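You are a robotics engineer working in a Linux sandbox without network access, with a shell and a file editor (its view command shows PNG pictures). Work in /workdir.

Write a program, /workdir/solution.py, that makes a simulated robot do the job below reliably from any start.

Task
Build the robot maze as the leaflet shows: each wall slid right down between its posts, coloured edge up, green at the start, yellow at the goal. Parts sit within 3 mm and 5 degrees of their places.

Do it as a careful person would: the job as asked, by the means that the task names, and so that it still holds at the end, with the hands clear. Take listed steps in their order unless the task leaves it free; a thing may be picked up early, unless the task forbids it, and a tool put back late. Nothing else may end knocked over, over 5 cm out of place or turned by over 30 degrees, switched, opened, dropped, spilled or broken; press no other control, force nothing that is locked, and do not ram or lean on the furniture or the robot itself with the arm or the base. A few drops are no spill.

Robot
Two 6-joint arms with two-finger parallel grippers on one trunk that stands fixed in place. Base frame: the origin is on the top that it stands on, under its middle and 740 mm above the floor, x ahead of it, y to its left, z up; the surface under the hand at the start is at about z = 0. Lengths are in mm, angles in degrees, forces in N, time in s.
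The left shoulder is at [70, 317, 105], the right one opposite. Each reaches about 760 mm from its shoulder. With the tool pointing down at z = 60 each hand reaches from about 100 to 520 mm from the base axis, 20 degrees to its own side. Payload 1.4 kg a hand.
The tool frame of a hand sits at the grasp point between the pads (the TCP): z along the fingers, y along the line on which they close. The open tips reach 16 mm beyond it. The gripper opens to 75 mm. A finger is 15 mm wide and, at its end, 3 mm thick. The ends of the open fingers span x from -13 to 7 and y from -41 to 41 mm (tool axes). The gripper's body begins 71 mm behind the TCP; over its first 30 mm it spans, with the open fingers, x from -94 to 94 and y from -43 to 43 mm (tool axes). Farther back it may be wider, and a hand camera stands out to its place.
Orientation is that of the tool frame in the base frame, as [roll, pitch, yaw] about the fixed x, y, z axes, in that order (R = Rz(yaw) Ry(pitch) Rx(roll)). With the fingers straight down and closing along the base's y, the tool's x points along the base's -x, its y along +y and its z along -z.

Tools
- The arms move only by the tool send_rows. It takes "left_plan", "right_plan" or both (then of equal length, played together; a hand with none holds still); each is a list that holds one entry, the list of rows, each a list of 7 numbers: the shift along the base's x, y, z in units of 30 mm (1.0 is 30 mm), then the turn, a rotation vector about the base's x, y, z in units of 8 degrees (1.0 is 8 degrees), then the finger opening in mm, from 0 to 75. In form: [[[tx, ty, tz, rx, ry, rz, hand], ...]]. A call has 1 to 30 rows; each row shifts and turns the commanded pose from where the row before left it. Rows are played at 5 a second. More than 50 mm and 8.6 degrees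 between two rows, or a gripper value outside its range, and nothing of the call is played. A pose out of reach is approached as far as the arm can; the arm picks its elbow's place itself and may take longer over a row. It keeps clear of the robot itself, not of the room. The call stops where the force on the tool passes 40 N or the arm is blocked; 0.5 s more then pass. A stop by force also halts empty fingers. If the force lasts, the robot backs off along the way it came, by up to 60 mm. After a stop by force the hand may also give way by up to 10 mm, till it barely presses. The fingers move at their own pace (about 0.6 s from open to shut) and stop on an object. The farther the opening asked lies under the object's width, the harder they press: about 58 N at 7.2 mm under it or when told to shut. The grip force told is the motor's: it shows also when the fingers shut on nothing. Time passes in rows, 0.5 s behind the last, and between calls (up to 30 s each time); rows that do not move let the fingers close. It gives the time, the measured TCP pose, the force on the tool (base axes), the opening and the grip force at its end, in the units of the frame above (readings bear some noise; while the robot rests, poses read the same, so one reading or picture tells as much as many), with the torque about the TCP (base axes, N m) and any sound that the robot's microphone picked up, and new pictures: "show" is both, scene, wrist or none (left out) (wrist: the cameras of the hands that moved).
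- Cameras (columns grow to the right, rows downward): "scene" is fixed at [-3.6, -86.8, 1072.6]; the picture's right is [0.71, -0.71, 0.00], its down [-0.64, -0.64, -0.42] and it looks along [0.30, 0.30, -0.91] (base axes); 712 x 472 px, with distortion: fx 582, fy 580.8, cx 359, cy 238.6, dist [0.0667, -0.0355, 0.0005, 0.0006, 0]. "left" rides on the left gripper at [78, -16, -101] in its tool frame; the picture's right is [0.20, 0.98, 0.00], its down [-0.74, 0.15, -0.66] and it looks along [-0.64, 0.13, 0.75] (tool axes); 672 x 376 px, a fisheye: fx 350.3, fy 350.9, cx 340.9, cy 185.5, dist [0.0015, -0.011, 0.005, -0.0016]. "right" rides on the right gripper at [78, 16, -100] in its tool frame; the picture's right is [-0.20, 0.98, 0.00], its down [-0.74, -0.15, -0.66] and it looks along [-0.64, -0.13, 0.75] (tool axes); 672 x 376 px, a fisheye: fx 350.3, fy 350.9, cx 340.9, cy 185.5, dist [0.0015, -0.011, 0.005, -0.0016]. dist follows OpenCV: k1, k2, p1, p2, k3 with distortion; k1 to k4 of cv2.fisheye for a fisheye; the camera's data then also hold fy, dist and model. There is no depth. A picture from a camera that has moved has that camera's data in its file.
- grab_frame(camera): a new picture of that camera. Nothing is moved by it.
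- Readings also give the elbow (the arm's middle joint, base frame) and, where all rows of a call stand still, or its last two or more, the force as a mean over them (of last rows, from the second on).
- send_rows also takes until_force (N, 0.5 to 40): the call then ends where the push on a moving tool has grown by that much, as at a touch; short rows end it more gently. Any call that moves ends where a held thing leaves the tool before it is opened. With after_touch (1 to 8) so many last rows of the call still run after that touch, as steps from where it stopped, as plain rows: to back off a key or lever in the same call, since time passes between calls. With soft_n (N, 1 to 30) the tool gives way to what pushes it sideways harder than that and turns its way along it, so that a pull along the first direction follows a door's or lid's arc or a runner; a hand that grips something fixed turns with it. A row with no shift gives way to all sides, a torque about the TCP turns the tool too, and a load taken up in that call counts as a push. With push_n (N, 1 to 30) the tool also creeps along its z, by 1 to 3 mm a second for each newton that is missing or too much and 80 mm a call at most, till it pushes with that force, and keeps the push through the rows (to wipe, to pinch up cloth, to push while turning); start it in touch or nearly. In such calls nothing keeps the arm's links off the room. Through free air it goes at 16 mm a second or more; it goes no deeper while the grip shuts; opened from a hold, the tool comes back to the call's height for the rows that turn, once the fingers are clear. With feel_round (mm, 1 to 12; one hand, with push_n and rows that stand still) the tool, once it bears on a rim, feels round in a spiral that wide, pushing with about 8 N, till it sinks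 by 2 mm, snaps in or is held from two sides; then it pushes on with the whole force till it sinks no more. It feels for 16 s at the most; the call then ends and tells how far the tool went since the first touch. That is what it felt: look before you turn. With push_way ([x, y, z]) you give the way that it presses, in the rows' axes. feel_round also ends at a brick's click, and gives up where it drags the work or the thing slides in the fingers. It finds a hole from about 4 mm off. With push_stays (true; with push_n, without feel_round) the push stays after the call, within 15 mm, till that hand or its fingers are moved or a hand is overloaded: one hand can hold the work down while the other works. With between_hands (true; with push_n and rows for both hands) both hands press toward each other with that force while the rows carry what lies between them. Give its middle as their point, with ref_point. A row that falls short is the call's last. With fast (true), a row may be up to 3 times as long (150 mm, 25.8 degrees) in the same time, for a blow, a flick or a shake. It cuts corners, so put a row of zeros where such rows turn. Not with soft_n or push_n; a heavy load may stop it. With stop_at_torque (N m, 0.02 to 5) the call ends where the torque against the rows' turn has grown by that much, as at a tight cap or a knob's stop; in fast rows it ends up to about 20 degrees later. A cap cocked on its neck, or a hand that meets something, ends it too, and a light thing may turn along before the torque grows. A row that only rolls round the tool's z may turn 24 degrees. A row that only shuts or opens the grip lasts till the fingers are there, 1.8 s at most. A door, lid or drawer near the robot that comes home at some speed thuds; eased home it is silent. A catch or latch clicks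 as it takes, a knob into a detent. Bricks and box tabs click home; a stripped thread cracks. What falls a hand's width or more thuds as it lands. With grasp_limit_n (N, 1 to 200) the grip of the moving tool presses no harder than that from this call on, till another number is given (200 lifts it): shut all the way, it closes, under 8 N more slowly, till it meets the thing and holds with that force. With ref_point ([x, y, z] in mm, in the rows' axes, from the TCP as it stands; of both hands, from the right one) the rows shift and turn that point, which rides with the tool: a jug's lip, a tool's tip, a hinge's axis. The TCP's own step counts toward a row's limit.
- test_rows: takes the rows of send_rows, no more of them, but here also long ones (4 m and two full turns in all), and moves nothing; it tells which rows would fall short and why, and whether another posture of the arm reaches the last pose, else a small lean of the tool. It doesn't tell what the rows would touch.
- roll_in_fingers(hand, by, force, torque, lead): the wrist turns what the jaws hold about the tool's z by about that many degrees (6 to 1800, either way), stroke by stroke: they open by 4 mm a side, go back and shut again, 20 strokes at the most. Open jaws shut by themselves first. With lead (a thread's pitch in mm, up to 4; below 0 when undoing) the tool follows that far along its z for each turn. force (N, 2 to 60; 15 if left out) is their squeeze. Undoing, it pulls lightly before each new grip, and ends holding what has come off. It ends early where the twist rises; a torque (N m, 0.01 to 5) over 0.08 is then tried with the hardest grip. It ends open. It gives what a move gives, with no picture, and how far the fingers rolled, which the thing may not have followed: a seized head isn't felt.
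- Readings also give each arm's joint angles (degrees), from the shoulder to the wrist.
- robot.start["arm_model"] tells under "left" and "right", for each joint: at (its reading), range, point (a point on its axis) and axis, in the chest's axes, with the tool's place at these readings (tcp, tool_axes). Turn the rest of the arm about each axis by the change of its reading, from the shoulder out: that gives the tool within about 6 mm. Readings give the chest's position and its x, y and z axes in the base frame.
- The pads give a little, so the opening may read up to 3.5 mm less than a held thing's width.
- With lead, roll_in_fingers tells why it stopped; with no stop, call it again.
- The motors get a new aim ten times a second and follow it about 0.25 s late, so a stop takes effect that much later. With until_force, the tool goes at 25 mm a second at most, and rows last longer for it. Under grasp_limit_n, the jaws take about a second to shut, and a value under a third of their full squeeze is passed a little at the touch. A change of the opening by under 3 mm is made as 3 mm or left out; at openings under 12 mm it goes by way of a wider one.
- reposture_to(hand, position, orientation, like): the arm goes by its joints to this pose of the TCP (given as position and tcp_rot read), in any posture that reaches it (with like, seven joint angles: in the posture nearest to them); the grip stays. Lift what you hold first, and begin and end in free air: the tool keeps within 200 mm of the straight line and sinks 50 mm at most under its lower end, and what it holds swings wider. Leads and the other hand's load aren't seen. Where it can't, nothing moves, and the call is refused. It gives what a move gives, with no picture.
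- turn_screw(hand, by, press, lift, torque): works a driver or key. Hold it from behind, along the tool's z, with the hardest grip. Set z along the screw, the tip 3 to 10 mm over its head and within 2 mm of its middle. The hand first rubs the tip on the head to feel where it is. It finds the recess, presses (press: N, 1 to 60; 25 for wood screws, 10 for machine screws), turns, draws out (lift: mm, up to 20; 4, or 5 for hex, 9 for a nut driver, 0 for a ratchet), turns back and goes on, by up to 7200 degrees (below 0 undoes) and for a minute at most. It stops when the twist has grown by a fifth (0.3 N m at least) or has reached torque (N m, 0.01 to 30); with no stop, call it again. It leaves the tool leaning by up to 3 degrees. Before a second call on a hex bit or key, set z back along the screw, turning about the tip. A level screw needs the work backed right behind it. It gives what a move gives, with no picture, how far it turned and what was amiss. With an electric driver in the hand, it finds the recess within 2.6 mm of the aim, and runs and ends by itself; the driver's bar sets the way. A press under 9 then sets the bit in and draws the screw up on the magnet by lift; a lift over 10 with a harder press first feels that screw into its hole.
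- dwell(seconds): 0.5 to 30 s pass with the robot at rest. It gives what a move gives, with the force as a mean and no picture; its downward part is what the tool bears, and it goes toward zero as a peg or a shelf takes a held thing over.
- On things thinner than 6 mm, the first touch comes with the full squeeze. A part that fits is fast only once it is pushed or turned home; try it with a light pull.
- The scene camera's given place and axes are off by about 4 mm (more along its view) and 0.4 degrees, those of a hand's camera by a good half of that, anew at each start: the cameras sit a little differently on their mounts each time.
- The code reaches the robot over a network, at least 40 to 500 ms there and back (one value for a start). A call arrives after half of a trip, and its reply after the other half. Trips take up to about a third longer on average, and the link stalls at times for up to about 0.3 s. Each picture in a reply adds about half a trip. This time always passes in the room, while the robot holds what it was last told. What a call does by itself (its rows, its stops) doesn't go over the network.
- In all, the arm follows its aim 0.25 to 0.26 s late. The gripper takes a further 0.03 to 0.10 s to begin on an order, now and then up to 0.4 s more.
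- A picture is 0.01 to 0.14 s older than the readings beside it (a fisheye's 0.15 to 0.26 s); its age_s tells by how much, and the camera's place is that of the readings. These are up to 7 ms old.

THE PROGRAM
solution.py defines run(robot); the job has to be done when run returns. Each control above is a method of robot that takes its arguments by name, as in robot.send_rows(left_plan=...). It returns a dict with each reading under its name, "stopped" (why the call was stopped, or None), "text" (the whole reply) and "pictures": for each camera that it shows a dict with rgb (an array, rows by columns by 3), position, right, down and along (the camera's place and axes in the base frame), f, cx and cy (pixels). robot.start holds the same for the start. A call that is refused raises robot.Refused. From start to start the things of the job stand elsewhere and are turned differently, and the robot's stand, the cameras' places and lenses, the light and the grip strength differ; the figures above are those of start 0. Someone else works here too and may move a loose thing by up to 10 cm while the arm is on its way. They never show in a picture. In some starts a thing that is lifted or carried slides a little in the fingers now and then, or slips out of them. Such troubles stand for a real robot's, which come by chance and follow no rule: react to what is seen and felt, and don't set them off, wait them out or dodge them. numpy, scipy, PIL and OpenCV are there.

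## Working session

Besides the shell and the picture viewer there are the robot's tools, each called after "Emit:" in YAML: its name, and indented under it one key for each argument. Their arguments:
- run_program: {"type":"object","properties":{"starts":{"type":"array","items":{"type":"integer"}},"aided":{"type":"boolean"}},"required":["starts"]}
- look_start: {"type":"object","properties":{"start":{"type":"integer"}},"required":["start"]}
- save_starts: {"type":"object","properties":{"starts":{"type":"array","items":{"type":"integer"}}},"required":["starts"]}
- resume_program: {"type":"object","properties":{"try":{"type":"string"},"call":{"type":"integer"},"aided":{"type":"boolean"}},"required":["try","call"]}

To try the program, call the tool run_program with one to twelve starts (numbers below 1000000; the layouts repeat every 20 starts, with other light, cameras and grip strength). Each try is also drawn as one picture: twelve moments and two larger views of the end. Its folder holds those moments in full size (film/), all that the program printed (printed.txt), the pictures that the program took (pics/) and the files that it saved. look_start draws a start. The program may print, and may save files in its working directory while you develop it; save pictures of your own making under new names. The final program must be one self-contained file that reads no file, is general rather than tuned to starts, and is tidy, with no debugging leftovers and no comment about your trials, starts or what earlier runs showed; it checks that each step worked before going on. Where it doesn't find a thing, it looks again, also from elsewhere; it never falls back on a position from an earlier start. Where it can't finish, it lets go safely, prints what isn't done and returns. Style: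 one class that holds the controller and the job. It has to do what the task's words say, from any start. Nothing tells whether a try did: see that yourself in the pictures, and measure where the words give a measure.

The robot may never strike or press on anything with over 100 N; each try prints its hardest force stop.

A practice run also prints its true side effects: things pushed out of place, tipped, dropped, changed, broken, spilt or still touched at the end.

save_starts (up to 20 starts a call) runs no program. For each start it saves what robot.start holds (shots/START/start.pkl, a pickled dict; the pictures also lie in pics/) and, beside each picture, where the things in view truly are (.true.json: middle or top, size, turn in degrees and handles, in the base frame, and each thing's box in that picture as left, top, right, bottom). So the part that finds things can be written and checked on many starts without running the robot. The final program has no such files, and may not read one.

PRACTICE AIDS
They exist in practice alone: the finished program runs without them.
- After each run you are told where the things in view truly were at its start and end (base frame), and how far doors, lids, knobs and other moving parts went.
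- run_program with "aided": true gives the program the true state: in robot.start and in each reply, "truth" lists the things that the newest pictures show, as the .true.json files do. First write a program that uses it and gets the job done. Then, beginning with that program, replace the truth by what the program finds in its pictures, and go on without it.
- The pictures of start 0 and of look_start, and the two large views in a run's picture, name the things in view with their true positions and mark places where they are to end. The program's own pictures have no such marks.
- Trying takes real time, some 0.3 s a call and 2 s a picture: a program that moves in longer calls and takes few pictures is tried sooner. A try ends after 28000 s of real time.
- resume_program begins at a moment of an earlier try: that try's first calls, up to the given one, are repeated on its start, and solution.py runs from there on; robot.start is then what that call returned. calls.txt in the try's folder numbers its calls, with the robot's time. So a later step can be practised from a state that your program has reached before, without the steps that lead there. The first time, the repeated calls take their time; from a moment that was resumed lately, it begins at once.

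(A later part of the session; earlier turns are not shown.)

View /workdir/runs/033_start65/film.png

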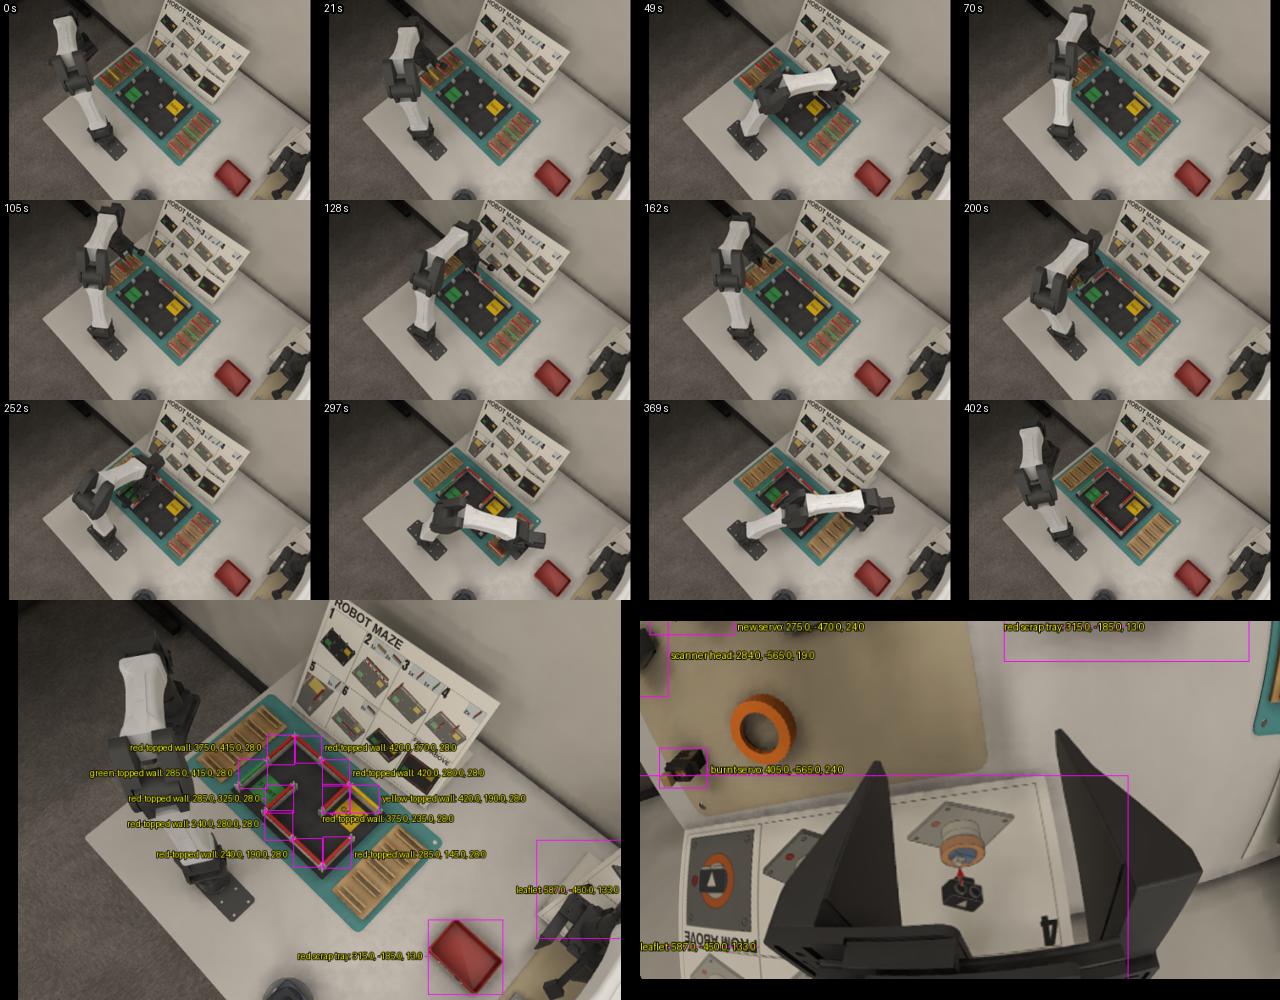

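Emit:
run_program:
  starts: [72,73,74,75,76,77,78,79,1080,2093,3116,4134]

```text
start 72: the program ran to its end; ended at 409 s after 161 calls; force stops 0; side effects: none; picture: runs/034_start72/film.png
truly, at the start (base frame, mm): red-topped wall middle [238.0, 506.0, 23.0], turned -90.0 degrees; red-topped wall middle [284.0, 54.0, 23.0], turned -90.0 degrees; red-topped wall middle [330.0, 506.0, 23.0], turned -90.0 degrees; red-topped wall middle [376.0, 54.0, 23.0], turned -90.0 degrees; yellow-topped wall middle [284.0, 506.0, 23.0], turned -90.0 degrees; green-topped wall middle [330.0, 54.0, 23.0], turned -90.0 degrees; red-topped wall middle [376.0, 506.0, 23.0], turned -90.0 degrees; red-topped wall middle [422.0, 506.0, 23.0], turned -90.0 degrees; red-topped wall middle [238.0, 54.0, 23.0], turned -90.0 degrees; red-topped wall middle [422.0, 54.0, 23.0], turned -90.0 degrees; red scrap tray middle [315.0, -185.0, 13.0], turned -90.0 degrees; new servo middle [275.0, -470.0, 24.0], turned -82.0 degrees; leaflet middle [587.0, -450.0, 133.0], turned -90.0 degrees; burnt servo middle [405.0, -565.0, 24.0], turned -102.0 degrees; scanner head middle [284.0, -565.0, 19.0], turned -75.0 degrees
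truly, at the end (base frame, mm): red-topped wall middle [285.0, 325.0, 28.0], turned -180.0 degrees; red-topped wall middle [285.0, 145.0, 28.0], turned 0.0 degrees; red-topped wall middle [375.0, 415.0, 28.0], turned -179.0 degrees; red-topped wall middle [375.0, 235.0, 28.0], turned 0.0 degrees; yellow-topped wall middle [420.0, 190.0, 28.0], turned 90.0 degrees; green-topped wall middle [285.0, 415.0, 28.0], turned 0.0 degrees; red-topped wall middle [420.0, 370.0, 28.0], turned -89.0 degrees; red-topped wall middle [420.0, 280.0, 28.0], turned 90.0 degrees; red-topped wall middle [240.0, 280.0, 28.0], turned -90.0 degrees; red-topped wall middle [240.0, 190.0, 28.0], turned -90.0 degrees; red scrap tray middle [315.0, -185.0, 13.0], turned -90.0 degrees; new servo middle [275.0, -470.0, 24.0], turned -82.0 degrees; leaflet middle [587.0, -450.0, 133.0], turned -90.0 degrees; burnt servo middle [405.0, -565.0, 24.0], turned -102.0 degrees; scanner head middle [284.0, -565.0, 19.0], turned -75.0 degrees
The maze is built.

start 73: the program ran to its end; ended at 431 s after 166 calls; force stops 0; side effects: none; picture: runs/034_start73/film.png
truly, at the start (base frame, mm): red-topped wall middle [206.0, 510.0, 23.0], turned 96.0 degrees; red-topped wall middle [234.0, 54.0, 23.0], turned -90.0 degrees; red-topped wall middle [280.0, 506.0, 23.0], turned -90.0 degrees; red-topped wall middle [326.0, 54.0, 23.0], turned -90.0 degrees; yellow-topped wall middle [234.0, 506.0, 23.0], turned -90.0 degrees; green-topped wall middle [280.0, 54.0, 23.0], turned -90.0 degrees; red-topped wall middle [326.0, 506.0, 23.0], turned -90.0 degrees; red-topped wall middle [372.0, 506.0, 23.0], turned -90.0 degrees; red-topped wall middle [188.0, 54.0, 23.0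], turned -90.0 degrees; red-topped wall middle [372.0, 54.0, 23.0], turned -90.0 degrees; leaflet middle [537.0, -450.0, 133.0], turned -90.0 degrees; red scrap tray middle [265.0, -185.0, 13.0], turned -90.0 degrees; new servo middle [225.0, -470.0, 24.0], turned -82.0 degrees; burnt servo middle [355.0, -565.0, 24.0], turned -102.0 degrees; scanner head middle [234.0, -565.0, 19.0], turned -75.0 degrees
truly, at the end (base frame, mm): red-topped wall middle [235.0, 325.0, 28.0], turned 0.0 degrees; red-topped wall middle [235.0, 145.0, 28.0], turned 0.0 degrees; red-topped wall middle [325.0, 415.0, 28.0], turned -179.0 degrees; red-topped wall middle [325.0, 235.0, 28.0], turned 0.0 degrees; yellow-topped wall middle [370.0, 190.0, 28.0], turned 90.0 degrees; green-topped wall middle [235.0, 415.0, 28.0], turned 0.0 degrees; red-topped wall middle [370.0, 370.0, 28.0], turned -90.0 degrees; red-topped wall middle [370.0, 280.0, 28.0], turned 90.0 degrees; red-topped wall middle [190.0, 280.0, 28.0], turned -90.0 degrees; red-topped wall middle [190.0, 190.0, 28.0], turned -90.0 degrees; leaflet middle [537.0, -450.0, 133.0], turned -90.0 degrees; red scrap tray middle [265.0, -185.0, 13.0], turned -90.0 degrees; new servo middle [225.0, -470.0, 24.0], turned -82.0 degrees; burnt servo middle [355.0, -565.0, 24.0], turned -102.0 degrees; scanner head middle [234.0, -565.0, 19.0], turned -75.0 degrees
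The maze is built.

start 74: the program ran to its end; ended at 364 s after 160 calls; force stops 0; side effects: none; picture: runs/034_start74/film.png
truly, at the start (base frame, mm): red-topped wall middle [188.0, 506.0, 23.0], turned -90.0 degrees; red-topped wall middle [234.0, 54.0, 23.0], turned -90.0 degrees; red-topped wall middle [280.0, 506.0, 23.0], turned -90.0 degrees; red-topped wall middle [326.0, 54.0, 23.0], turned -90.0 degrees; yellow-topped wall middle [234.0, 506.0, 23.0], turned -90.0 degrees; green-topped wall middle [280.0, 54.0, 23.0], turned -90.0 degrees; red-topped wall middle [326.0, 506.0, 23.0], turned -90.0 degrees; red-topped wall middle [372.0, 506.0, 23.0], turned -90.0 degrees; red-topped wall middle [188.0, 54.0, 23.0], turned -90.0 degrees; red-topped wall middle [372.0, 54.0, 23.0], turned -90.0 degrees; leaflet middle [537.0, -450.0, 133.0], turned -90.0 degrees; red scrap tray middle [265.0, -185.0, 13.0], turned -90.0 degrees; new servo middle [225.0, -470.0, 24.0], turned -82.0 degrees; burnt servo middle [355.0, -565.0, 24.0], turned -102.0 degrees; scanner head middle [234.0, -565.0, 19.0], turned -75.0 degrees
truly, at the end (base frame, mm): red-topped wall middle [190.0, 280.0, 28.0], turned 90.0 degrees; red-topped wall middle [235.0, 145.0, 28.0], turned 0.0 degrees; red-topped wall middle [235.0, 325.0, 28.0], turned 180.0 degrees; red-topped wall middle [325.0, 235.0, 28.0], turned 0.0 degrees; yellow-topped wall middle [370.0, 190.0, 28.0], turned 90.0 degrees; green-topped wall middle [235.0, 415.0, 28.0], turned 0.0 degrees; red-topped wall middle [325.0, 415.0, 28.0], turned 180.0 degrees; red-topped wall middle [370.0, 370.0, 28.0], turned -90.0 degrees; red-topped wall middle [190.0, 190.0, 28.0],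 turned -90.0 degrees; red-topped wall middle [370.0, 280.0, 28.0], turned -90.0 degrees; leaflet middle [537.0, -450.0, 133.0], turned -90.0 degrees; red scrap tray middle [265.0, -185.0, 13.0], turned -90.0 degrees; new servo middle [225.0, -470.0, 24.0], turned -82.0 degrees; burnt servo middle [355.0, -565.0, 24.0], turned -102.0 degrees; scanner head middle [234.0, -565.0, 19.0], turned -75.0 degrees
The maze is built.

start 75: the program ran to its end; ended at 377 s after 160 calls; force stops 0; side effects: none; picture: runs/034_start75/film.png
truly, at the start (base frame, mm): red-topped wall middle [238.0, 506.0, 23.0], turned -90.0 degrees; red-topped wall middle [284.0, 54.0, 23.0], turned -90.0 degrees; red-topped wall middle [330.0, 506.0, 23.0], turned -90.0 degrees; red-topped wall middle [376.0, 54.0, 23.0], turned -90.0 degrees; yellow-topped wall middle [284.0, 506.0, 23.0], turned -90.0 degrees; green-topped wall middle [330.0, 54.0, 23.0], turned -90.0 degrees; red-topped wall middle [376.0, 506.0, 23.0], turned -90.0 degrees; red-topped wall middle [422.0, 506.0, 23.0], turned -90.0 degrees; red-topped wall middle [238.0, 54.0, 23.0], turned -90.0 degrees; red-topped wall middle [422.0, 54.0, 23.0], turned -90.0 degrees; red scrap tray middle [315.0, -185.0, 13.0], turned -90.0 degrees; new servo middle [275.0, -470.0, 24.0], turned -82.0 degrees; leaflet middle [587.0, -450.0, 133.0], turned -90.0 degrees; burnt servo middle [405.0, -565.0, 24.0], turned -102.0 degrees; scanner head middle [284.0, -565.0, 19.0], turned -75.0 degrees
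truly, at the end (base frame, mm): red-topped wall middle [240.0, 280.0, 28.0], turned 90.0 degrees; red-topped wall middle [285.0, 145.0, 28.0], turned 0.0 degrees; red-topped wall middle [285.0, 325.0, 28.0], turned -180.0 degrees; red-topped wall middle [375.0, 235.0, 28.0], turned 0.0 degrees; yellow-topped wall middle [420.0, 190.0, 28.0], turned 91.0 degrees; green-topped wall middle [285.0, 415.0, 28.0], turned 0.0 degrees; red-topped wall middle [375.0, 415.0, 28.0], turned -180.0 degrees; red-topped wall middle [420.0, 370.0, 28.0], turned -90.0 degrees; red-topped wall middle [240.0, 190.0, 28.0], turned -90.0 degrees; red-topped wall middle [420.0, 280.0, 28.0], turned -90.0 degrees; red scrap tray middle [315.0, -185.0, 13.0], turned -90.0 degrees; new servo middle [275.0, -470.0, 24.0], turned -82.0 degrees; leaflet middle [587.0, -450.0, 133.0], turned -90.0 degrees; burnt servo middle [405.0, -565.0, 24.0], turned -102.0 degrees; scanner head middle [284.0, -565.0, 19.0], turned -75.0 degrees
The maze is built.

start 76: the program ran to its end; ended at 464 s after 162 calls; force stops 0; side effects: none; picture: runs/034_start76/film.png
truly, at the start (base frame, mm): red-topped wall middle [238.0, 506.0, 23.0], turned -90.0 degrees; red-topped wall middle [284.0, 54.0, 23.0], turned -90.0 degrees; red-topped wall middle [330.0, 506.0, 23.0], turned -90.0 degrees; red-topped wall middle [376.0, 54.0, 23.0], turned -90.0 degrees; yellow-topped wall middle [284.0, 506.0, 23.0], turned -90.0 degrees; green-topped wall middle [330.0, 54.0, 23.0], turned -90.0 degrees; red-topped wall middle [376.0, 506.0, 23.0], turned -90.0 degrees; red-topped wall middle [422.0, 506.0, 23.0], turned -90.0 degrees; red-topped wall middle [238.0, 54.0, 23.0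], turned -90.0 degrees; red-topped wall middle [406.0, 29.0, 23.0], turned 90.0 degrees; red scrap tray middle [315.0, -185.0, 13.0], turned -90.0 degrees; new servo middle [275.0, -470.0, 24.0], turned -82.0 degrees; leaflet middle [587.0, -450.0, 133.0], turned -90.0 degrees; burnt servo middle [405.0, -565.0, 24.0], turned -102.0 degrees; scanner head middle [284.0, -565.0, 19.0], turned -75.0 degrees
truly, at the end (base frame, mm): red-topped wall middle [285.0, 325.0, 28.0], turned -180.0 degrees; red-topped wall middle [285.0, 145.0, 28.0], turned 0.0 degrees; red-topped wall middle [375.0, 415.0, 28.0], turned -180.0 degrees; red-topped wall middle [375.0, 235.0, 28.0], turned 0.0 degrees; yellow-topped wall middle [420.0, 190.0, 28.0], turned 90.0 degrees; green-topped wall middle [285.0, 415.0, 28.0], turned 1.0 degrees; red-topped wall middle [420.0, 370.0, 28.0], turned -90.0 degrees; red-topped wall middle [420.0, 280.0, 28.0], turned 91.0 degrees; red-topped wall middle [240.0, 280.0, 28.0], turned -90.0 degrees; red-topped wall middle [240.0, 190.0, 28.0], turned 90.0 degrees; red scrap tray middle [315.0, -185.0, 13.0], turned -90.0 degrees; new servo middle [275.0, -470.0, 24.0], turned -82.0 degrees; leaflet middle [587.0, -450.0, 133.0], turned -90.0 degrees; burnt servo middle [405.0, -565.0, 24.0], turned -102.0 degrees; scanner head middle [284.0, -565.0, 19.0], turned -75.0 degrees
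Wall 6: the wall did not enter its grooves.
The maze is built.

start 77: the program ran to its end; ended at 401 s after 169 calls; force stops 0; side effects: none; picture: runs/034_start77/film.png
truly, at the start (base frame, mm): red-topped wall middle [238.0, 506.0, 23.0], turned -90.0 degrees; red-topped wall middle [284.0, 54.0, 23.0], turned -90.0 degrees; red-topped wall middle [330.0, 506.0, 23.0], turned -90.0 degrees; red-topped wall middle [376.0, 54.0, 23.0], turned -90.0 degrees; yellow-topped wall middle [284.0, 506.0, 23.0], turned -90.0 degrees; green-topped wall middle [330.0, 54.0, 23.0], turned -90.0 degrees; red-topped wall middle [376.0, 506.0, 23.0], turned -90.0 degrees; red-topped wall middle [422.0, 506.0, 23.0], turned -90.0 degrees; red-topped wall middle [238.0, 54.0, 23.0], turned -90.0 degrees; red-topped wall middle [422.0, 54.0, 23.0], turned -90.0 degrees; red scrap tray middle [315.0, -185.0, 13.0], turned -90.0 degrees; new servo middle [275.0, -470.0, 24.0], turned -82.0 degrees; leaflet middle [587.0, -450.0, 133.0], turned -90.0 degrees; burnt servo middle [405.0, -565.0, 24.0], turned -102.0 degrees; scanner head middle [284.0, -565.0, 19.0], turned -75.0 degrees
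truly, at the end (base frame, mm): red-topped wall middle [285.0, 325.0, 28.0], turned -180.0 degrees; red-topped wall middle [285.0, 145.0, 28.0], turned 0.0 degrees; red-topped wall middle [375.0, 415.0, 28.0], turned -180.0 degrees; red-topped wall middle [375.0, 235.0, 28.0], turned 0.0 degrees; yellow-topped wall middle [420.0, 190.0, 28.0], turned 91.0 degrees; green-topped wall middle [285.0, 415.0, 28.0], turned 0.0 degrees; red-topped wall middle [420.0, 370.0, 28.0], turned -90.0 degrees; red-topped wall middle [420.0, 280.0, 28.0], turned 90.0 degrees; red-topped wall middle [240.0, 280.0, 28.0], turned -90.0 degrees; red-topped wall middle [240.0, 190.0, 28.0], turned -90.0 degrees; red scrap tray middle [315.0, -185.0, 13.0], turned -90.0 degrees; new servo middle [275.0, -470.0, 24.0], turned -82.0 degrees; leaflet middle [587.0, -450.0, 133.0], turned -90.0 degrees; burnt servo middle [405.0, -565.0, 24.0], turned -102.0 degrees; scanner head middle [284.0, -565.0, 19.0], turned -75.0 degrees; leaflet middle [604.0, 352.0, 133.0], turned -89.0 degrees
Wall 1: the wall did not enter its grooves.
The maze is built.

start 78: the program ran to its end; ended at 382 s after 161 calls; force stops 0; side effects: none; picture: runs/034_start78/film.png
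truly, at the start (base frame, mm): red-topped wall middle [238.0, 506.0, 23.0], turned -90.0 degrees; red-topped wall middle [284.0, 54.0, 23.0], turned -90.0 degrees; red-topped wall middle [330.0, 506.0, 23.0], turned -90.0 degrees; red-topped wall middle [376.0, 54.0, 23.0], turned -90.0 degrees; yellow-topped wall middle [284.0, 506.0, 23.0], turned -90.0 degrees; green-topped wall middle [330.0, 54.0, 23.0], turned -90.0 degrees; red-topped wall middle [376.0, 506.0, 23.0], turned -90.0 degrees; red-topped wall middle [422.0, 506.0, 23.0], turned -90.0 degrees; red-topped wall middle [238.0, 54.0, 23.0], turned -90.0 degrees; red-topped wall middle [422.0, 54.0, 23.0], turned -90.0 degrees; red scrap tray middle [315.0, -185.0, 13.0], turned -90.0 degrees; new servo middle [275.0, -470.0, 24.0], turned -82.0 degrees; leaflet middle [587.0, -450.0, 133.0], turned -90.0 degrees; burnt servo middle [405.0, -565.0, 24.0], turned -102.0 degrees; scanner head middle [284.0, -565.0, 19.0], turned -75.0 degrees
truly, at the end (base frame, mm): red-topped wall middle [285.0, 325.0, 28.0], turned -180.0 degrees; red-topped wall middle [285.0, 145.0, 28.0], turned 0.0 degrees; red-topped wall middle [375.0, 415.0, 28.0], turned -179.0 degrees; red-topped wall middle [375.0, 235.0, 28.0], turned 0.0 degrees; yellow-topped wall middle [420.0, 190.0, 28.0], turned 90.0 degrees; green-topped wall middle [285.0, 415.0, 28.0], turned 1.0 degrees; red-topped wall middle [420.0, 370.0, 28.0], turned -90.0 degrees; red-topped wall middle [420.0, 280.0, 28.0], turned 90.0 degrees; red-topped wall middle [240.0, 280.0, 28.0], turned -90.0 degrees; red-topped wall middle [240.0, 190.0, 28.0], turned -90.0 degrees; red scrap tray middle [315.0, -185.0, 13.0], turned -90.0 degrees; new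 servo middle [275.0, -470.0, 24.0], turned -82.0 degrees; leaflet middle [587.0, -450.0, 133.0], turned -90.0 degrees; burnt servo middle [405.0, -565.0, 24.0], turned -102.0 degrees; scanner head middle [284.0, -565.0, 19.0], turned -75.0 degrees; leaflet middle [585.0, 322.0, 133.0], turned -91.0 degrees
The maze is built.

start 79: the program ran to its end; ended at 409 s after 165 calls; force stops 0; side effects: none; picture: runs/034_start79/film.png
truly, at the start (base frame, mm): red-topped wall middle [238.0, 506.0, 23.0], turned -90.0 degrees; red-topped wall middle [284.0, 54.0, 23.0], turned -90.0 degrees; red-topped wall middle [330.0, 506.0, 23.0], turned -90.0 degrees; red-topped wall middle [376.0, 54.0, 23.0], turned -90.0 degrees; yellow-topped wall middle [284.0, 506.0, 23.0], turned -90.0 degrees; green-topped wall middle [330.0, 54.0, 23.0], turned -90.0 degrees; red-topped wall middle [376.0, 506.0, 23.0], turned -90.0 degrees; red-topped wall middle [422.0, 506.0, 23.0], turned -90.0 degrees; red-topped wall middle [238.0, 54.0, 23.0], turned -90.0 degrees; red-topped wall middle [422.0, 54.0, 23.0], turned -90.0 degrees; red scrap tray middle [315.0, -185.0, 13.0], turned -90.0 degrees; new servo middle [275.0, -470.0, 24.0], turned -82.0 degrees; leaflet middle [587.0, -450.0, 133.0], turned -90.0 degrees; burnt servo middle [405.0, -565.0, 24.0], turned -102.0 degrees; scanner head middle [284.0, -565.0, 19.0], turned -75.0 degrees
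truly, at the end (base frame, mm): red-topped wall middle [285.0, 325.0, 28.0], turned -180.0 degrees; red-topped wall middle [285.0, 145.0, 28.0], turned 0.0 degrees; red-topped wall middle [375.0, 415.0, 28.0], turned -179.0 degrees; red-topped wall middle [375.0, 235.0, 28.0], turned 0.0 degrees; yellow-topped wall middle [420.0, 190.0, 28.0], turned 90.0 degrees; green-topped wall middle [285.0, 415.0, 28.0], turned 0.0 degrees; red-topped wall middle [420.0, 370.0, 28.0], turned -90.0 degrees; red-topped wall middle [420.0, 280.0, 28.0], turned 90.0 degrees; red-topped wall middle [240.0, 280.0, 28.0], turned -90.0 degrees; red-topped wall middle [240.0, 190.0, 28.0], turned -90.0 degrees; red scrap tray middle [315.0, -185.0, 13.0], turned -90.0 degrees; new servo middle [275.0, -470.0, 24.0], turned -82.0 degrees; leaflet middle [587.0, -450.0, 133.0], turned -90.0 degrees; burnt servo middle [405.0, -565.0, 24.0], turned -102.0 degrees; scanner head middle [284.0, -565.0, 19.0], turned -75.0 degrees; leaflet middle [594.0, 344.0, 133.0], turned -88.0 degrees
Wall 1: the wall did not enter its grooves.
The maze is built.

start 1080: the program ran to its end; ended at 456 s after 173 calls; force stops 0; side effects: none; picture: runs/034_start1080/film.png
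truly, at the start (base frame, mm): red-topped wall middle [238.0, 506.0, 23.0], turned -90.0 degrees; red-topped wall middle [284.0, 54.0, 23.0], turned -90.0 degrees; red-topped wall middle [330.0, 506.0, 23.0], turned -90.0 degrees; red-topped wall middle [376.0, 54.0, 23.0], turned -90.0 degrees; yellow-topped wall middle [284.0, 506.0, 23.0], turned -90.0 degrees; green-topped wall middle [330.0, 54.0, 23.0], turned -90.0 degrees; red-topped wall middle [395.0, 473.0, 23.0], turned 98.0 degrees; red-topped wall middle [422.0, 506.0, 23.0], turned -90.0 degrees; red-topped wall middle [238.0, 54.0, 23.0], turned -90.0 degrees; red-topped wall middle [422.0, 54.0, 23.0], turned -90.0 degrees; red scrap tray middle [315.0, -185.0, 13.0], turned -90.0 degrees; new servo middle [275.0, -470.0, 24.0], turned -82.0 degrees; leaflet middle [587.0, -450.0, 133.0], turned -90.0 degrees; burnt servo middle [405.0, -565.0, 24.0], turned -102.0 degrees; scanner head middle [284.0, -565.0, 19.0], turned -75.0 degrees
truly, at the end (base frame, mm): red-topped wall middle [285.0, 325.0, 28.0], turned -180.0 degrees; red-topped wall middle [285.0, 145.0, 28.0], turned 0.0 degrees; red-topped wall middle [375.0, 415.0, 28.0], turned -179.0 degrees; red-topped wall middle [375.0, 235.0, 28.0], turned 0.0 degrees; yellow-topped wall middle [420.0, 190.0, 28.0], turned 90.0 degrees; green-topped wall middle [285.0, 415.0, 28.0], turned 0.0 degrees; red-topped wall middle [420.0, 280.0, 28.0], turned -90.0 degrees; red-topped wall middle [420.0, 370.0, 28.0], turned -90.0 degrees; red-topped wall middle [240.0, 280.0, 28.0], turned -90.0 degrees; red-topped wall middle [240.0, 190.0, 28.0], turned -90.0 degrees; red scrap tray middle [315.0, -185.0, 13.0], turned -90.0 degrees; new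 servo middle [275.0, -470.0, 24.0], turned -82.0 degrees; leaflet middle [587.0, -450.0, 133.0], turned -90.0 degrees; burnt servo middle [405.0, -565.0, 24.0], turned -102.0 degrees; scanner head middle [284.0, -565.0, 19.0], turned -75.0 degrees
Wall 5: the wall did not enter its grooves.
The maze is built.

start 2093: the program ran to its end; ended at 370 s after 160 calls; force stops 0; side effects: none; picture: runs/034_start2093/film.png
truly, at the start (base frame, mm): red-topped wall middle [206.0, 510.0, 23.0], turned 96.0 degrees; red-topped wall middle [234.0, 54.0, 23.0], turned -90.0 degrees; red-topped wall middle [280.0, 506.0, 23.0], turned -90.0 degrees; red-topped wall middle [326.0, 54.0, 23.0], turned -90.0 degrees; yellow-topped wall middle [234.0, 506.0, 23.0], turned -90.0 degrees; green-topped wall middle [280.0, 54.0, 23.0], turned -90.0 degrees; red-topped wall middle [326.0, 506.0, 23.0], turned -90.0 degrees; red-topped wall middle [372.0, 506.0, 23.0], turned -90.0 degrees; red-topped wall middle [188.0, 54.0, 23.0], turned -90.0 degrees; red-topped wall middle [372.0, 54.0, 23.0], turned -90.0 degrees; leaflet middle [537.0, -450.0, 133.0], turned -90.0 degrees; red scrap tray middle [265.0, -185.0, 13.0], turned -90.0 degrees; new servo middle [225.0, -470.0, 24.0], turned -82.0 degrees; burnt servo middle [355.0, -565.0, 24.0], turned -102.0 degrees; scanner head middle [234.0, -565.0, 19.0], turned -75.0 degrees
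truly, at the end (base frame, mm): red-topped wall middle [190.0, 190.0, 28.0], turned -90.0 degrees; red-topped wall middle [235.0, 145.0, 28.0], turned 0.0 degrees; red-topped wall middle [235.0, 325.0, 28.0], turned -180.0 degrees; red-topped wall middle [325.0, 235.0, 28.0], turned 0.0 degrees; yellow-topped wall middle [370.0, 190.0, 28.0], turned 90.0 degrees; green-topped wall middle [235.0, 415.0, 28.0], turned 0.0 degrees; red-topped wall middle [325.0, 415.0, 28.0], turned -180.0 degrees; red-topped wall middle [370.0, 370.0, 28.0], turned -89.0 degrees; red-topped wall middle [190.0, 280.0, 28.0], turned -90.0 degrees; red-topped wall middle [370.0, 280.0, 28.0], turned -90.0 degrees; leaflet middle [537.0, -450.0, 133.0], turned -90.0 degrees; red scrap tray middle [265.0, -185.0, 13.0], turned -90.0 degrees; new servo middle [225.0, -470.0, 24.0], turned -82.0 degrees; burnt servo middle [355.0, -565.0, 24.0], turned -102.0 degrees; scanner head middle [234.0, -565.0, 19.0], turned -75.0 degrees
Wall 4: the wall did not enter its grooves.
The maze is built.

start 3116: the program ran to its end; ended at 369 s after 160 calls; force stops 0; side effects: none; picture: runs/034_start3116/film.png
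truly, at the start (base frame, mm): red-topped wall middle [238.0, 506.0, 23.0], turned -90.0 degrees; red-topped wall middle [284.0, 54.0, 23.0], turned -90.0 degrees; red-topped wall middle [330.0, 506.0, 23.0], turned -90.0 degrees; red-topped wall middle [376.0, 54.0, 23.0], turned -90.0 degrees; yellow-topped wall middle [284.0, 506.0, 23.0], turned -90.0 degrees; green-topped wall middle [330.0, 54.0, 23.0], turned -90.0 degrees; red-topped wall middle [376.0, 506.0, 23.0], turned -90.0 degrees; red-topped wall middle [422.0, 506.0, 23.0], turned -90.0 degrees; red-topped wall middle [238.0, 54.0, 23.0], turned -90.0 degrees; red-topped wall middle [406.0, 29.0, 23.0], turned 90.0 degrees; red scrap tray middle [315.0, -185.0, 13.0], turned -90.0 degrees; new servo middle [275.0, -470.0, 24.0], turned -82.0 degrees; leaflet middle [587.0, -450.0, 133.0], turned -90.0 degrees; burnt servo middle [405.0, -565.0, 24.0], turned -102.0 degrees; scanner head middle [284.0, -565.0, 19.0], turned -75.0 degrees
truly, at the end (base frame, mm): red-topped wall middle [285.0, 325.0, 28.0], turned -180.0 degrees; red-topped wall middle [285.0, 145.0, 28.0], turned 0.0 degrees; red-topped wall middle [375.0, 415.0, 28.0], turned -180.0 degrees; red-topped wall middle [375.0, 235.0, 28.0], turned 0.0 degrees; yellow-topped wall middle [420.0, 190.0, 28.0], turned 90.0 degrees; green-topped wall middle [285.0, 415.0, 28.0], turned 1.0 degrees; red-topped wall middle [420.0, 370.0, 28.0], turned -90.0 degrees; red-topped wall middle [420.0, 280.0, 28.0], turned 90.0 degrees; red-topped wall middle [240.0, 280.0, 28.0], turned -90.0 degrees; red-topped wall middle [240.0, 190.0, 28.0], turned 90.0 degrees; red scrap tray middle [315.0, -185.0, 13.0], turned -90.0 degrees; new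 servo middle [275.0, -470.0, 24.0], turned -82.0 degrees; leaflet middle [587.0, -450.0, 133.0], turned -90.0 degrees; burnt servo middle [405.0, -565.0, 24.0], turned -102.0 degrees; scanner head middle [284.0, -565.0, 19.0], turned -75.0 degrees
The maze is built.

start 4134: the program ran to its end; ended at 369 s after 159 calls; force stops 0; side effects: none; picture: runs/034_start4134/film.png
truly, at the start (base frame, mm): red-topped wall middle [188.0, 506.0, 23.0], turned -90.0 degrees; red-topped wall middle [234.0, 54.0, 23.0], turned -90.0 degrees; red-topped wall middle [280.0, 506.0, 23.0], turned -90.0 degrees; red-topped wall middle [326.0, 54.0, 23.0], turned -90.0 degrees; yellow-topped wall middle [234.0, 506.0, 23.0], turned -90.0 degrees; green-topped wall middle [280.0, 54.0, 23.0], turned -90.0 degrees; red-topped wall middle [326.0, 506.0, 23.0], turned -90.0 degrees; red-topped wall middle [372.0, 506.0, 23.0], turned -90.0 degrees; red-topped wall middle [188.0, 54.0, 23.0], turned -90.0 degrees; red-topped wall middle [372.0, 54.0, 23.0], turned -90.0 degrees; leaflet middle [537.0, -450.0, 133.0], turned -90.0 degrees; red scrap tray middle [265.0, -185.0, 13.0], turned -90.0 degrees; new servo middle [225.0, -470.0, 24.0], turned -82.0 degrees; burnt servo middle [355.0, -565.0, 24.0], turned -102.0 degrees; scanner head middle [234.0, -565.0, 19.0], turned -75.0 degrees
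truly, at the end (base frame, mm): red-topped wall middle [235.0, 325.0, 28.0], turned -179.0 degrees; red-topped wall middle [235.0, 145.0, 28.0], turned 0.0 degrees; red-topped wall middle [325.0, 415.0, 28.0], turned -179.0 degrees; red-topped wall middle [325.0, 235.0, 28.0], turned 0.0 degrees; yellow-topped wall middle [370.0, 190.0, 28.0], turned 91.0 degrees; green-topped wall middle [235.0, 415.0, 28.0], turned 0.0 degrees; red-topped wall middle [370.0, 370.0, 28.0], turned -90.0 degrees; red-topped wall middle [370.0, 280.0, 28.0], turned 90.0 degrees; red-topped wall middle [190.0, 280.0, 28.0], turned -90.0 degrees; red-topped wall middle [190.0, 190.0, 28.0], turned -90.0 degrees; leaflet middle [537.0, -450.0, 133.0], turned -90.0 degrees; red scrap tray middle [265.0, -185.0, 13.0], turned -90.0 degrees; new servo middle [225.0, -470.0, 24.0], turned -82.0 degrees; burnt servo middle [355.0, -565.0, 24.0], turned -102.0 degrees; scanner head middle [234.0, -565.0, 19.0], turned -75.0 degrees
The maze is built.
```

```bash
cd /workdir; ls runs/034_start77; head -20 runs/034_start77/calls.txt | cut -c1-260; cat runs/034_start77/pics/0*12_left.json 2>/dev/null | head -c 900; echo; cat replay.py | head -40; grep -c "did not enter" runs/021_*/printed.txt runs/031_*/printed.txt runs/032_*/printed.txt | grep -v ":0"
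```

```text
calls.txt
film
film.png
pics
printed.txt
solution.py
1 5.7 s send_rows
2 9.5 s send_rows
3 14.1 s send_rows
4 20.9 s send_rows
5 23.9 s send_rows
6 25.6 s send_rows
7 26.4 s send_rows
8 28.0 s send_rows
9 29.7 s send_rows
10 36.8 s send_rows
11 38.6 s send_rows
12 41.3 s send_rows
13 44.2 s send_rows
14 46.3 s send_rows
15 48.2 s send_rows
16 50.7 s send_rows
17 53.4 s send_rows
18 55.5 s send_rows
19 57.6 s send_rows
20 58.6 s send_rows

import sys; from rl import *; from mont import mont
import main as M; from main import *
np.set_printoptions(suppress=True,linewidth=200,precision=2)
class End(BaseException): pass
class Replay:
    class Refused(Exception): pass
    def __init__(s,run,stop=10**9):
        s.L=[l for l in readlog(run) if l[0]!='test_rows']; s.i=0; s.start=decode(s.L[0][2]); s.stop=stop
    def __getattr__(s,name):
        def call(**kw):
            s.i+=1
            if s.i>=len(s.L) or s.i>s.stop or s.L[s.i][0]!=name: raise End()
            return decode(s.L[s.i][2])
        return call
def draw(v,fit,crop=None,s=2):
    im=(np.clip(v.image,0,1)**.8*255).astype(np.uint8)[...,::-1].copy()
    crop=crop or (0,0,im.shape[1],im.shape[0])
    im=cv2.resize(im[crop[1]:crop[3],crop[0]:crop[2]],None,fx=s,fy=s,interpolation=cv2.INTER_CUBIC)
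    if fit.line is not None:
      for p,g in zip(fit.line.pixels,fit.good):
        q=((p-crop[:2]+.5)*s-.5)
        cv2.circle(im,tuple(np.round(q).astype(int)),1,(255,255,0) if g else (255,0,255),-1)
    return im
if __name__=='__main__':
    want=[int(t) for t in sys.argv[2].split(',')]; kind=sys.argv[3]
    crop=eval(sys.argv[4]) if len(sys.argv)>4 else None; sc=float(sys.argv[5]) if len(sys.argv)>5 else 2
    r=Replay(sys.argv[1],max(want)); b=MazeBuilder(r); ims=[]
    def note(k,v,f):
        if r.i in want and k==kind:
            ims.append(draw(v,f,crop,sc)); print('NOTE',r.i,k,f.share,f.count,file=sys.stderr)
    b.note=note
    try: b.run()
    except End: pass
    mont(ims,'tmp/a.png',int(sys.argv[6]) if len(sys.argv)>6 else 1,1)
runs/021_start53/printed.txt:1
runs/021_start55/printed.txt:1
runs/031_start26/printed.txt:1
runs/032_start2/printed.txt:2
```

```bash
cd /workdir; for f in $(grep -l "did not enter" runs/021_*/printed.txt runs/031_*/printed.txt runs/032_*/printed.txt runs/014_*/printed.txt); do echo == $f; grep -B7 -A8 "did not enter" $f | grep -v "\[call" | cut -c1-120; done | head -150
```

```text
== runs/021_start53/printed.txt
  gauge [ 1.18  0.3  37.18  0.54 -0.26 -0.09] [0.1, 1.0, 2.0]
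  held [ 0.11 -0.65 14.91  0.75 -0.72  0.23] 0.9 141 True
  gauge [-0.8  -0.76 36.9   0.13 -0.02 -0.04] [-0.1, 0.8, 2.0]
  held [ 0.42 -0.71 14.56  0.64  0.74  0.36] 0.92 132 True
  gauge [-0.85 -0.82 28.26  1.41  1.37  0.27] [2.4, -0.6, 6.6]
Wall 7: the wall did not enter its grooves.
  held [ 0.16 -0.7  14.94  0.63  0.53  0.46] 0.93 149 True
  gauge [ 0.43  0.84 49.53  0.42 -0.37  0.05] [1.1, 0.7, 2.1]
  held [ 0.29 -0.75 14.68  0.59  0.55  0.48] 0.92 142 True
  gauge [-1.48  0.3  38.73  0.39  0.38  0.01] [0.4, 0.2, 2.1]
  held [ 0.19 -0.74 14.84  0.61  0.5   0.51] 0.91 144 True
== runs/021_start55/printed.txt
  gauge [-1.22  0.23 36.36  0.03 -0.02 -0.  ] [0.4, 0.7, 2.8]
  held [ 0.23 -1.67 14.16  0.69 -1.05  0.5 ] 0.88 143 True
  gauge [ 0.31  0.92 35.91  0.54  0.27  0.14] [-0.7, 1.9, 0.8]
  held [ 0.25 -1.7  14.    0.69 -1.11  0.54] 0.87 141 True
  gauge [ 0.99  0.58 29.66  0.44  0.11  0.06] [4.9, -1.8, 9.0]
Wall 8: the wall did not enter its grooves.
  held [ 0.3  -1.68 13.86  0.69 -1.22  0.45] 0.93 153 True
  gauge [ 0.04 -1.14 51.39  0.35 -0.28 -0.05] [0.7, 0.2, 1.5]
  held [ 0.28 -1.62 13.95  0.72 -1.16  0.35] 0.87 143 True
  gauge [-0.25  0.09 37.29  0.26  0.01  0.14] [0.6, 0.5, 3.1]
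  held [ 0.46 -1.52 13.69  0.77 -0.92  0.  ] 0.88 126 True
== runs/031_start26/printed.txt
  gauge [ 0.24 -2.44 50.57  0.61 -0.17  0.04] [-0.1, 1.2, 1.7]
  held [ 0.56  1.65 12.12  0.65 -0.28  0.25] 0.94 150 True
  gauge [ 0.06  0.27 36.76  0.31  0.2   0.03] [-0.2, 0.2, 0.9]
  held [ 0.65  1.57 11.89  0.57 -1.27  0.29] 0.91 142 True
  gauge [ 0.22  1.06 29.35  0.67 -0.57 -0.02] [3.9, 0.4, 2.5]
Wall 1: the wall did not enter its grooves.
  held [ 0.19  1.7  12.39  0.61 -1.73  0.26] 0.92 152 True
  gauge [ 0.53 -0.32 48.96  0.92 -0.9  -0.1 ] [-1.2, 0.1, 1.0]
  held [ 0.29  1.67 12.28  0.54 -1.65  0.26] 0.92 146 True
  gauge [ 0.21  0.61 37.62  0.53  0.51  0.04] [-0.2, 0.9, 1.7]
  held [ 0.4   1.72 12.13  0.64 -1.45  0.12] 0.91 129 True
== runs/032_start2/printed.txt
  gauge [ 0.97  0.31 36.2   0.22  0.22  0.04] [-1.5, 0.0, 0.4]
  held [-0.39  0.81 13.76  0.74 -0.63  0.4 ] 0.92 142 True
  gauge [-0.66 -0.65 37.72  0.4  -0.37  0.09] [-0.5, 1.1, 1.2]
  held [-0.26  0.85 13.65  0.58 -0.26  0.26] 0.89 126 True
  gauge [-0.84 -1.12 28.38  0.24 -0.06  0.23] [3.6, 1.1, 7.9]
Wall 3: the wall did not enter its grooves.
  held [-0.55  0.94 17.36  0.45 -2.46  0.09] 0.95 141 True
  gauge [ 2.38 -0.75 45.88  2.04 -1.99  0.41] [0.4, 1.7, 2.9]
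  held [-0.56  0.82 17.4   0.39 -2.47  0.32] 0.93 136 True
  gauge [ 0.22  0.76 36.79  0.57 -0.06 -0.4 ] [-0.5, 1.2, 2.3]
  held [-0.64  0.79 17.52  0.38 -2.56  0.42] 0.93 137 True
--
  gauge [ 1.08 -0.46 37.32  0.36 -0.24 -0.07] [0.4, 1.1, 2.3]
  held [-1.55  0.64 16.44  0.32 -1.6   0.67] 0.91 132 True
  gauge [-0.47 -0.12 36.26  0.37  0.1   0.13] [1.4, 1.2, 1.7]
  held [-1.25  0.59 16.16  0.31 -1.03  0.58] 0.92 120 True
  gauge [-0.9  -0.85 28.28  0.89  0.69  0.28] [0.3, -2.1, 9.5]
Wall 10: the wall did not enter its grooves.
  held [-1.49  0.68 16.41  0.36 -1.39  0.6 ] 0.92 139 True
  gauge [-0.56 -2.11 51.03  0.53 -0.31 -0.1 ] [0.3, 0.9, 1.3]
  held [-1.34  0.63 16.25  0.28 -1.16  0.6 ] 0.92 132 True
  gauge [-0.66  1.66 35.76  0.56 -0.12  0.29] [0.4, 0.4, 1.7]
  held [-1.41  0.66 16.31  0.31 -1.27  0.61] 0.93 136 True
== runs/014_start38/printed.txt
  gauge [-1.67 -0.83 35.33  0.44  0.44  0.04] [-0.6, 0.7, 1.4]
  held [-2.61 -0.52 17.3   0.3  -1.18  0.77] 0.93 129 True
  gauge [ 1.13  0.45 37.76  0.37 -0.37  0.01] [-0.2, 0.8, 1.2]
  held [-2.58 -0.57 17.23  0.35 -1.2   0.87] 0.93 126 True
  gauge [ 0.88  1.06 29.46  0.35 -0.28 -0.1 ] [5.7, -2.6, 7.6]
Wall 1: the wall did not enter its grooves.
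  held [-2.65 -0.5  17.41  0.32 -1.35  0.78] 0.94 132 True
  gauge [-0.84  0.85 50.39  0.29 -0.25  0.12] [0.3, 0.7, 1.3]
  held [-2.67 -0.51 17.39  0.35 -1.24  0.8 ] 0.92 129 True
  gauge [ 0.64  0.23 37.44  0.25 -0.01  0.15] [0.2, 1.2, 1.4]
  held [-2.51 -0.41 17.26  0.47 -0.93  0.56] 0.92 112 True
== runs/014_start40/printed.txt
  gauge [ 1.5   1.76 37.63  0.31  0.23  0.21] [-0.6, 0.8, 1.3]
  held [-0.2   0.76 12.57 -0.02 -0.55  0.34] 0.93 144 True
  gauge [-0.46 -0.39 36.89  0.28 -0.06  0.19] [-0.3, 0.3, 2.0]
  held [-0.05  0.75 12.44  0.05 -0.37  0.3 ] 0.92 134 True
  gauge [-0.96 -0.94 29.65  0.25  0.16  0.16] [4.5, 1.4, 8.4]
Wall 4: the wall did not enter its grooves.
  held [-0.31  0.77 12.81  0.03 -0.59  0.38] 0.93 148 True
  gauge [-0.18 -0.76 48.39  0.27  0.18 -0.17] [-0.3, 0.2, 1.1]
  held [-0.26  0.78 12.74  0.05 -0.5   0.34] 0.93 146 True
  gauge [ 0.07 -0.36 37.72  0.28 -0.15 -0.19] [-0.5, 1.6, 1.0]
  held [-0.11  0.76 12.59  0.16 -0.32  0.34] 0.91 126 True
```

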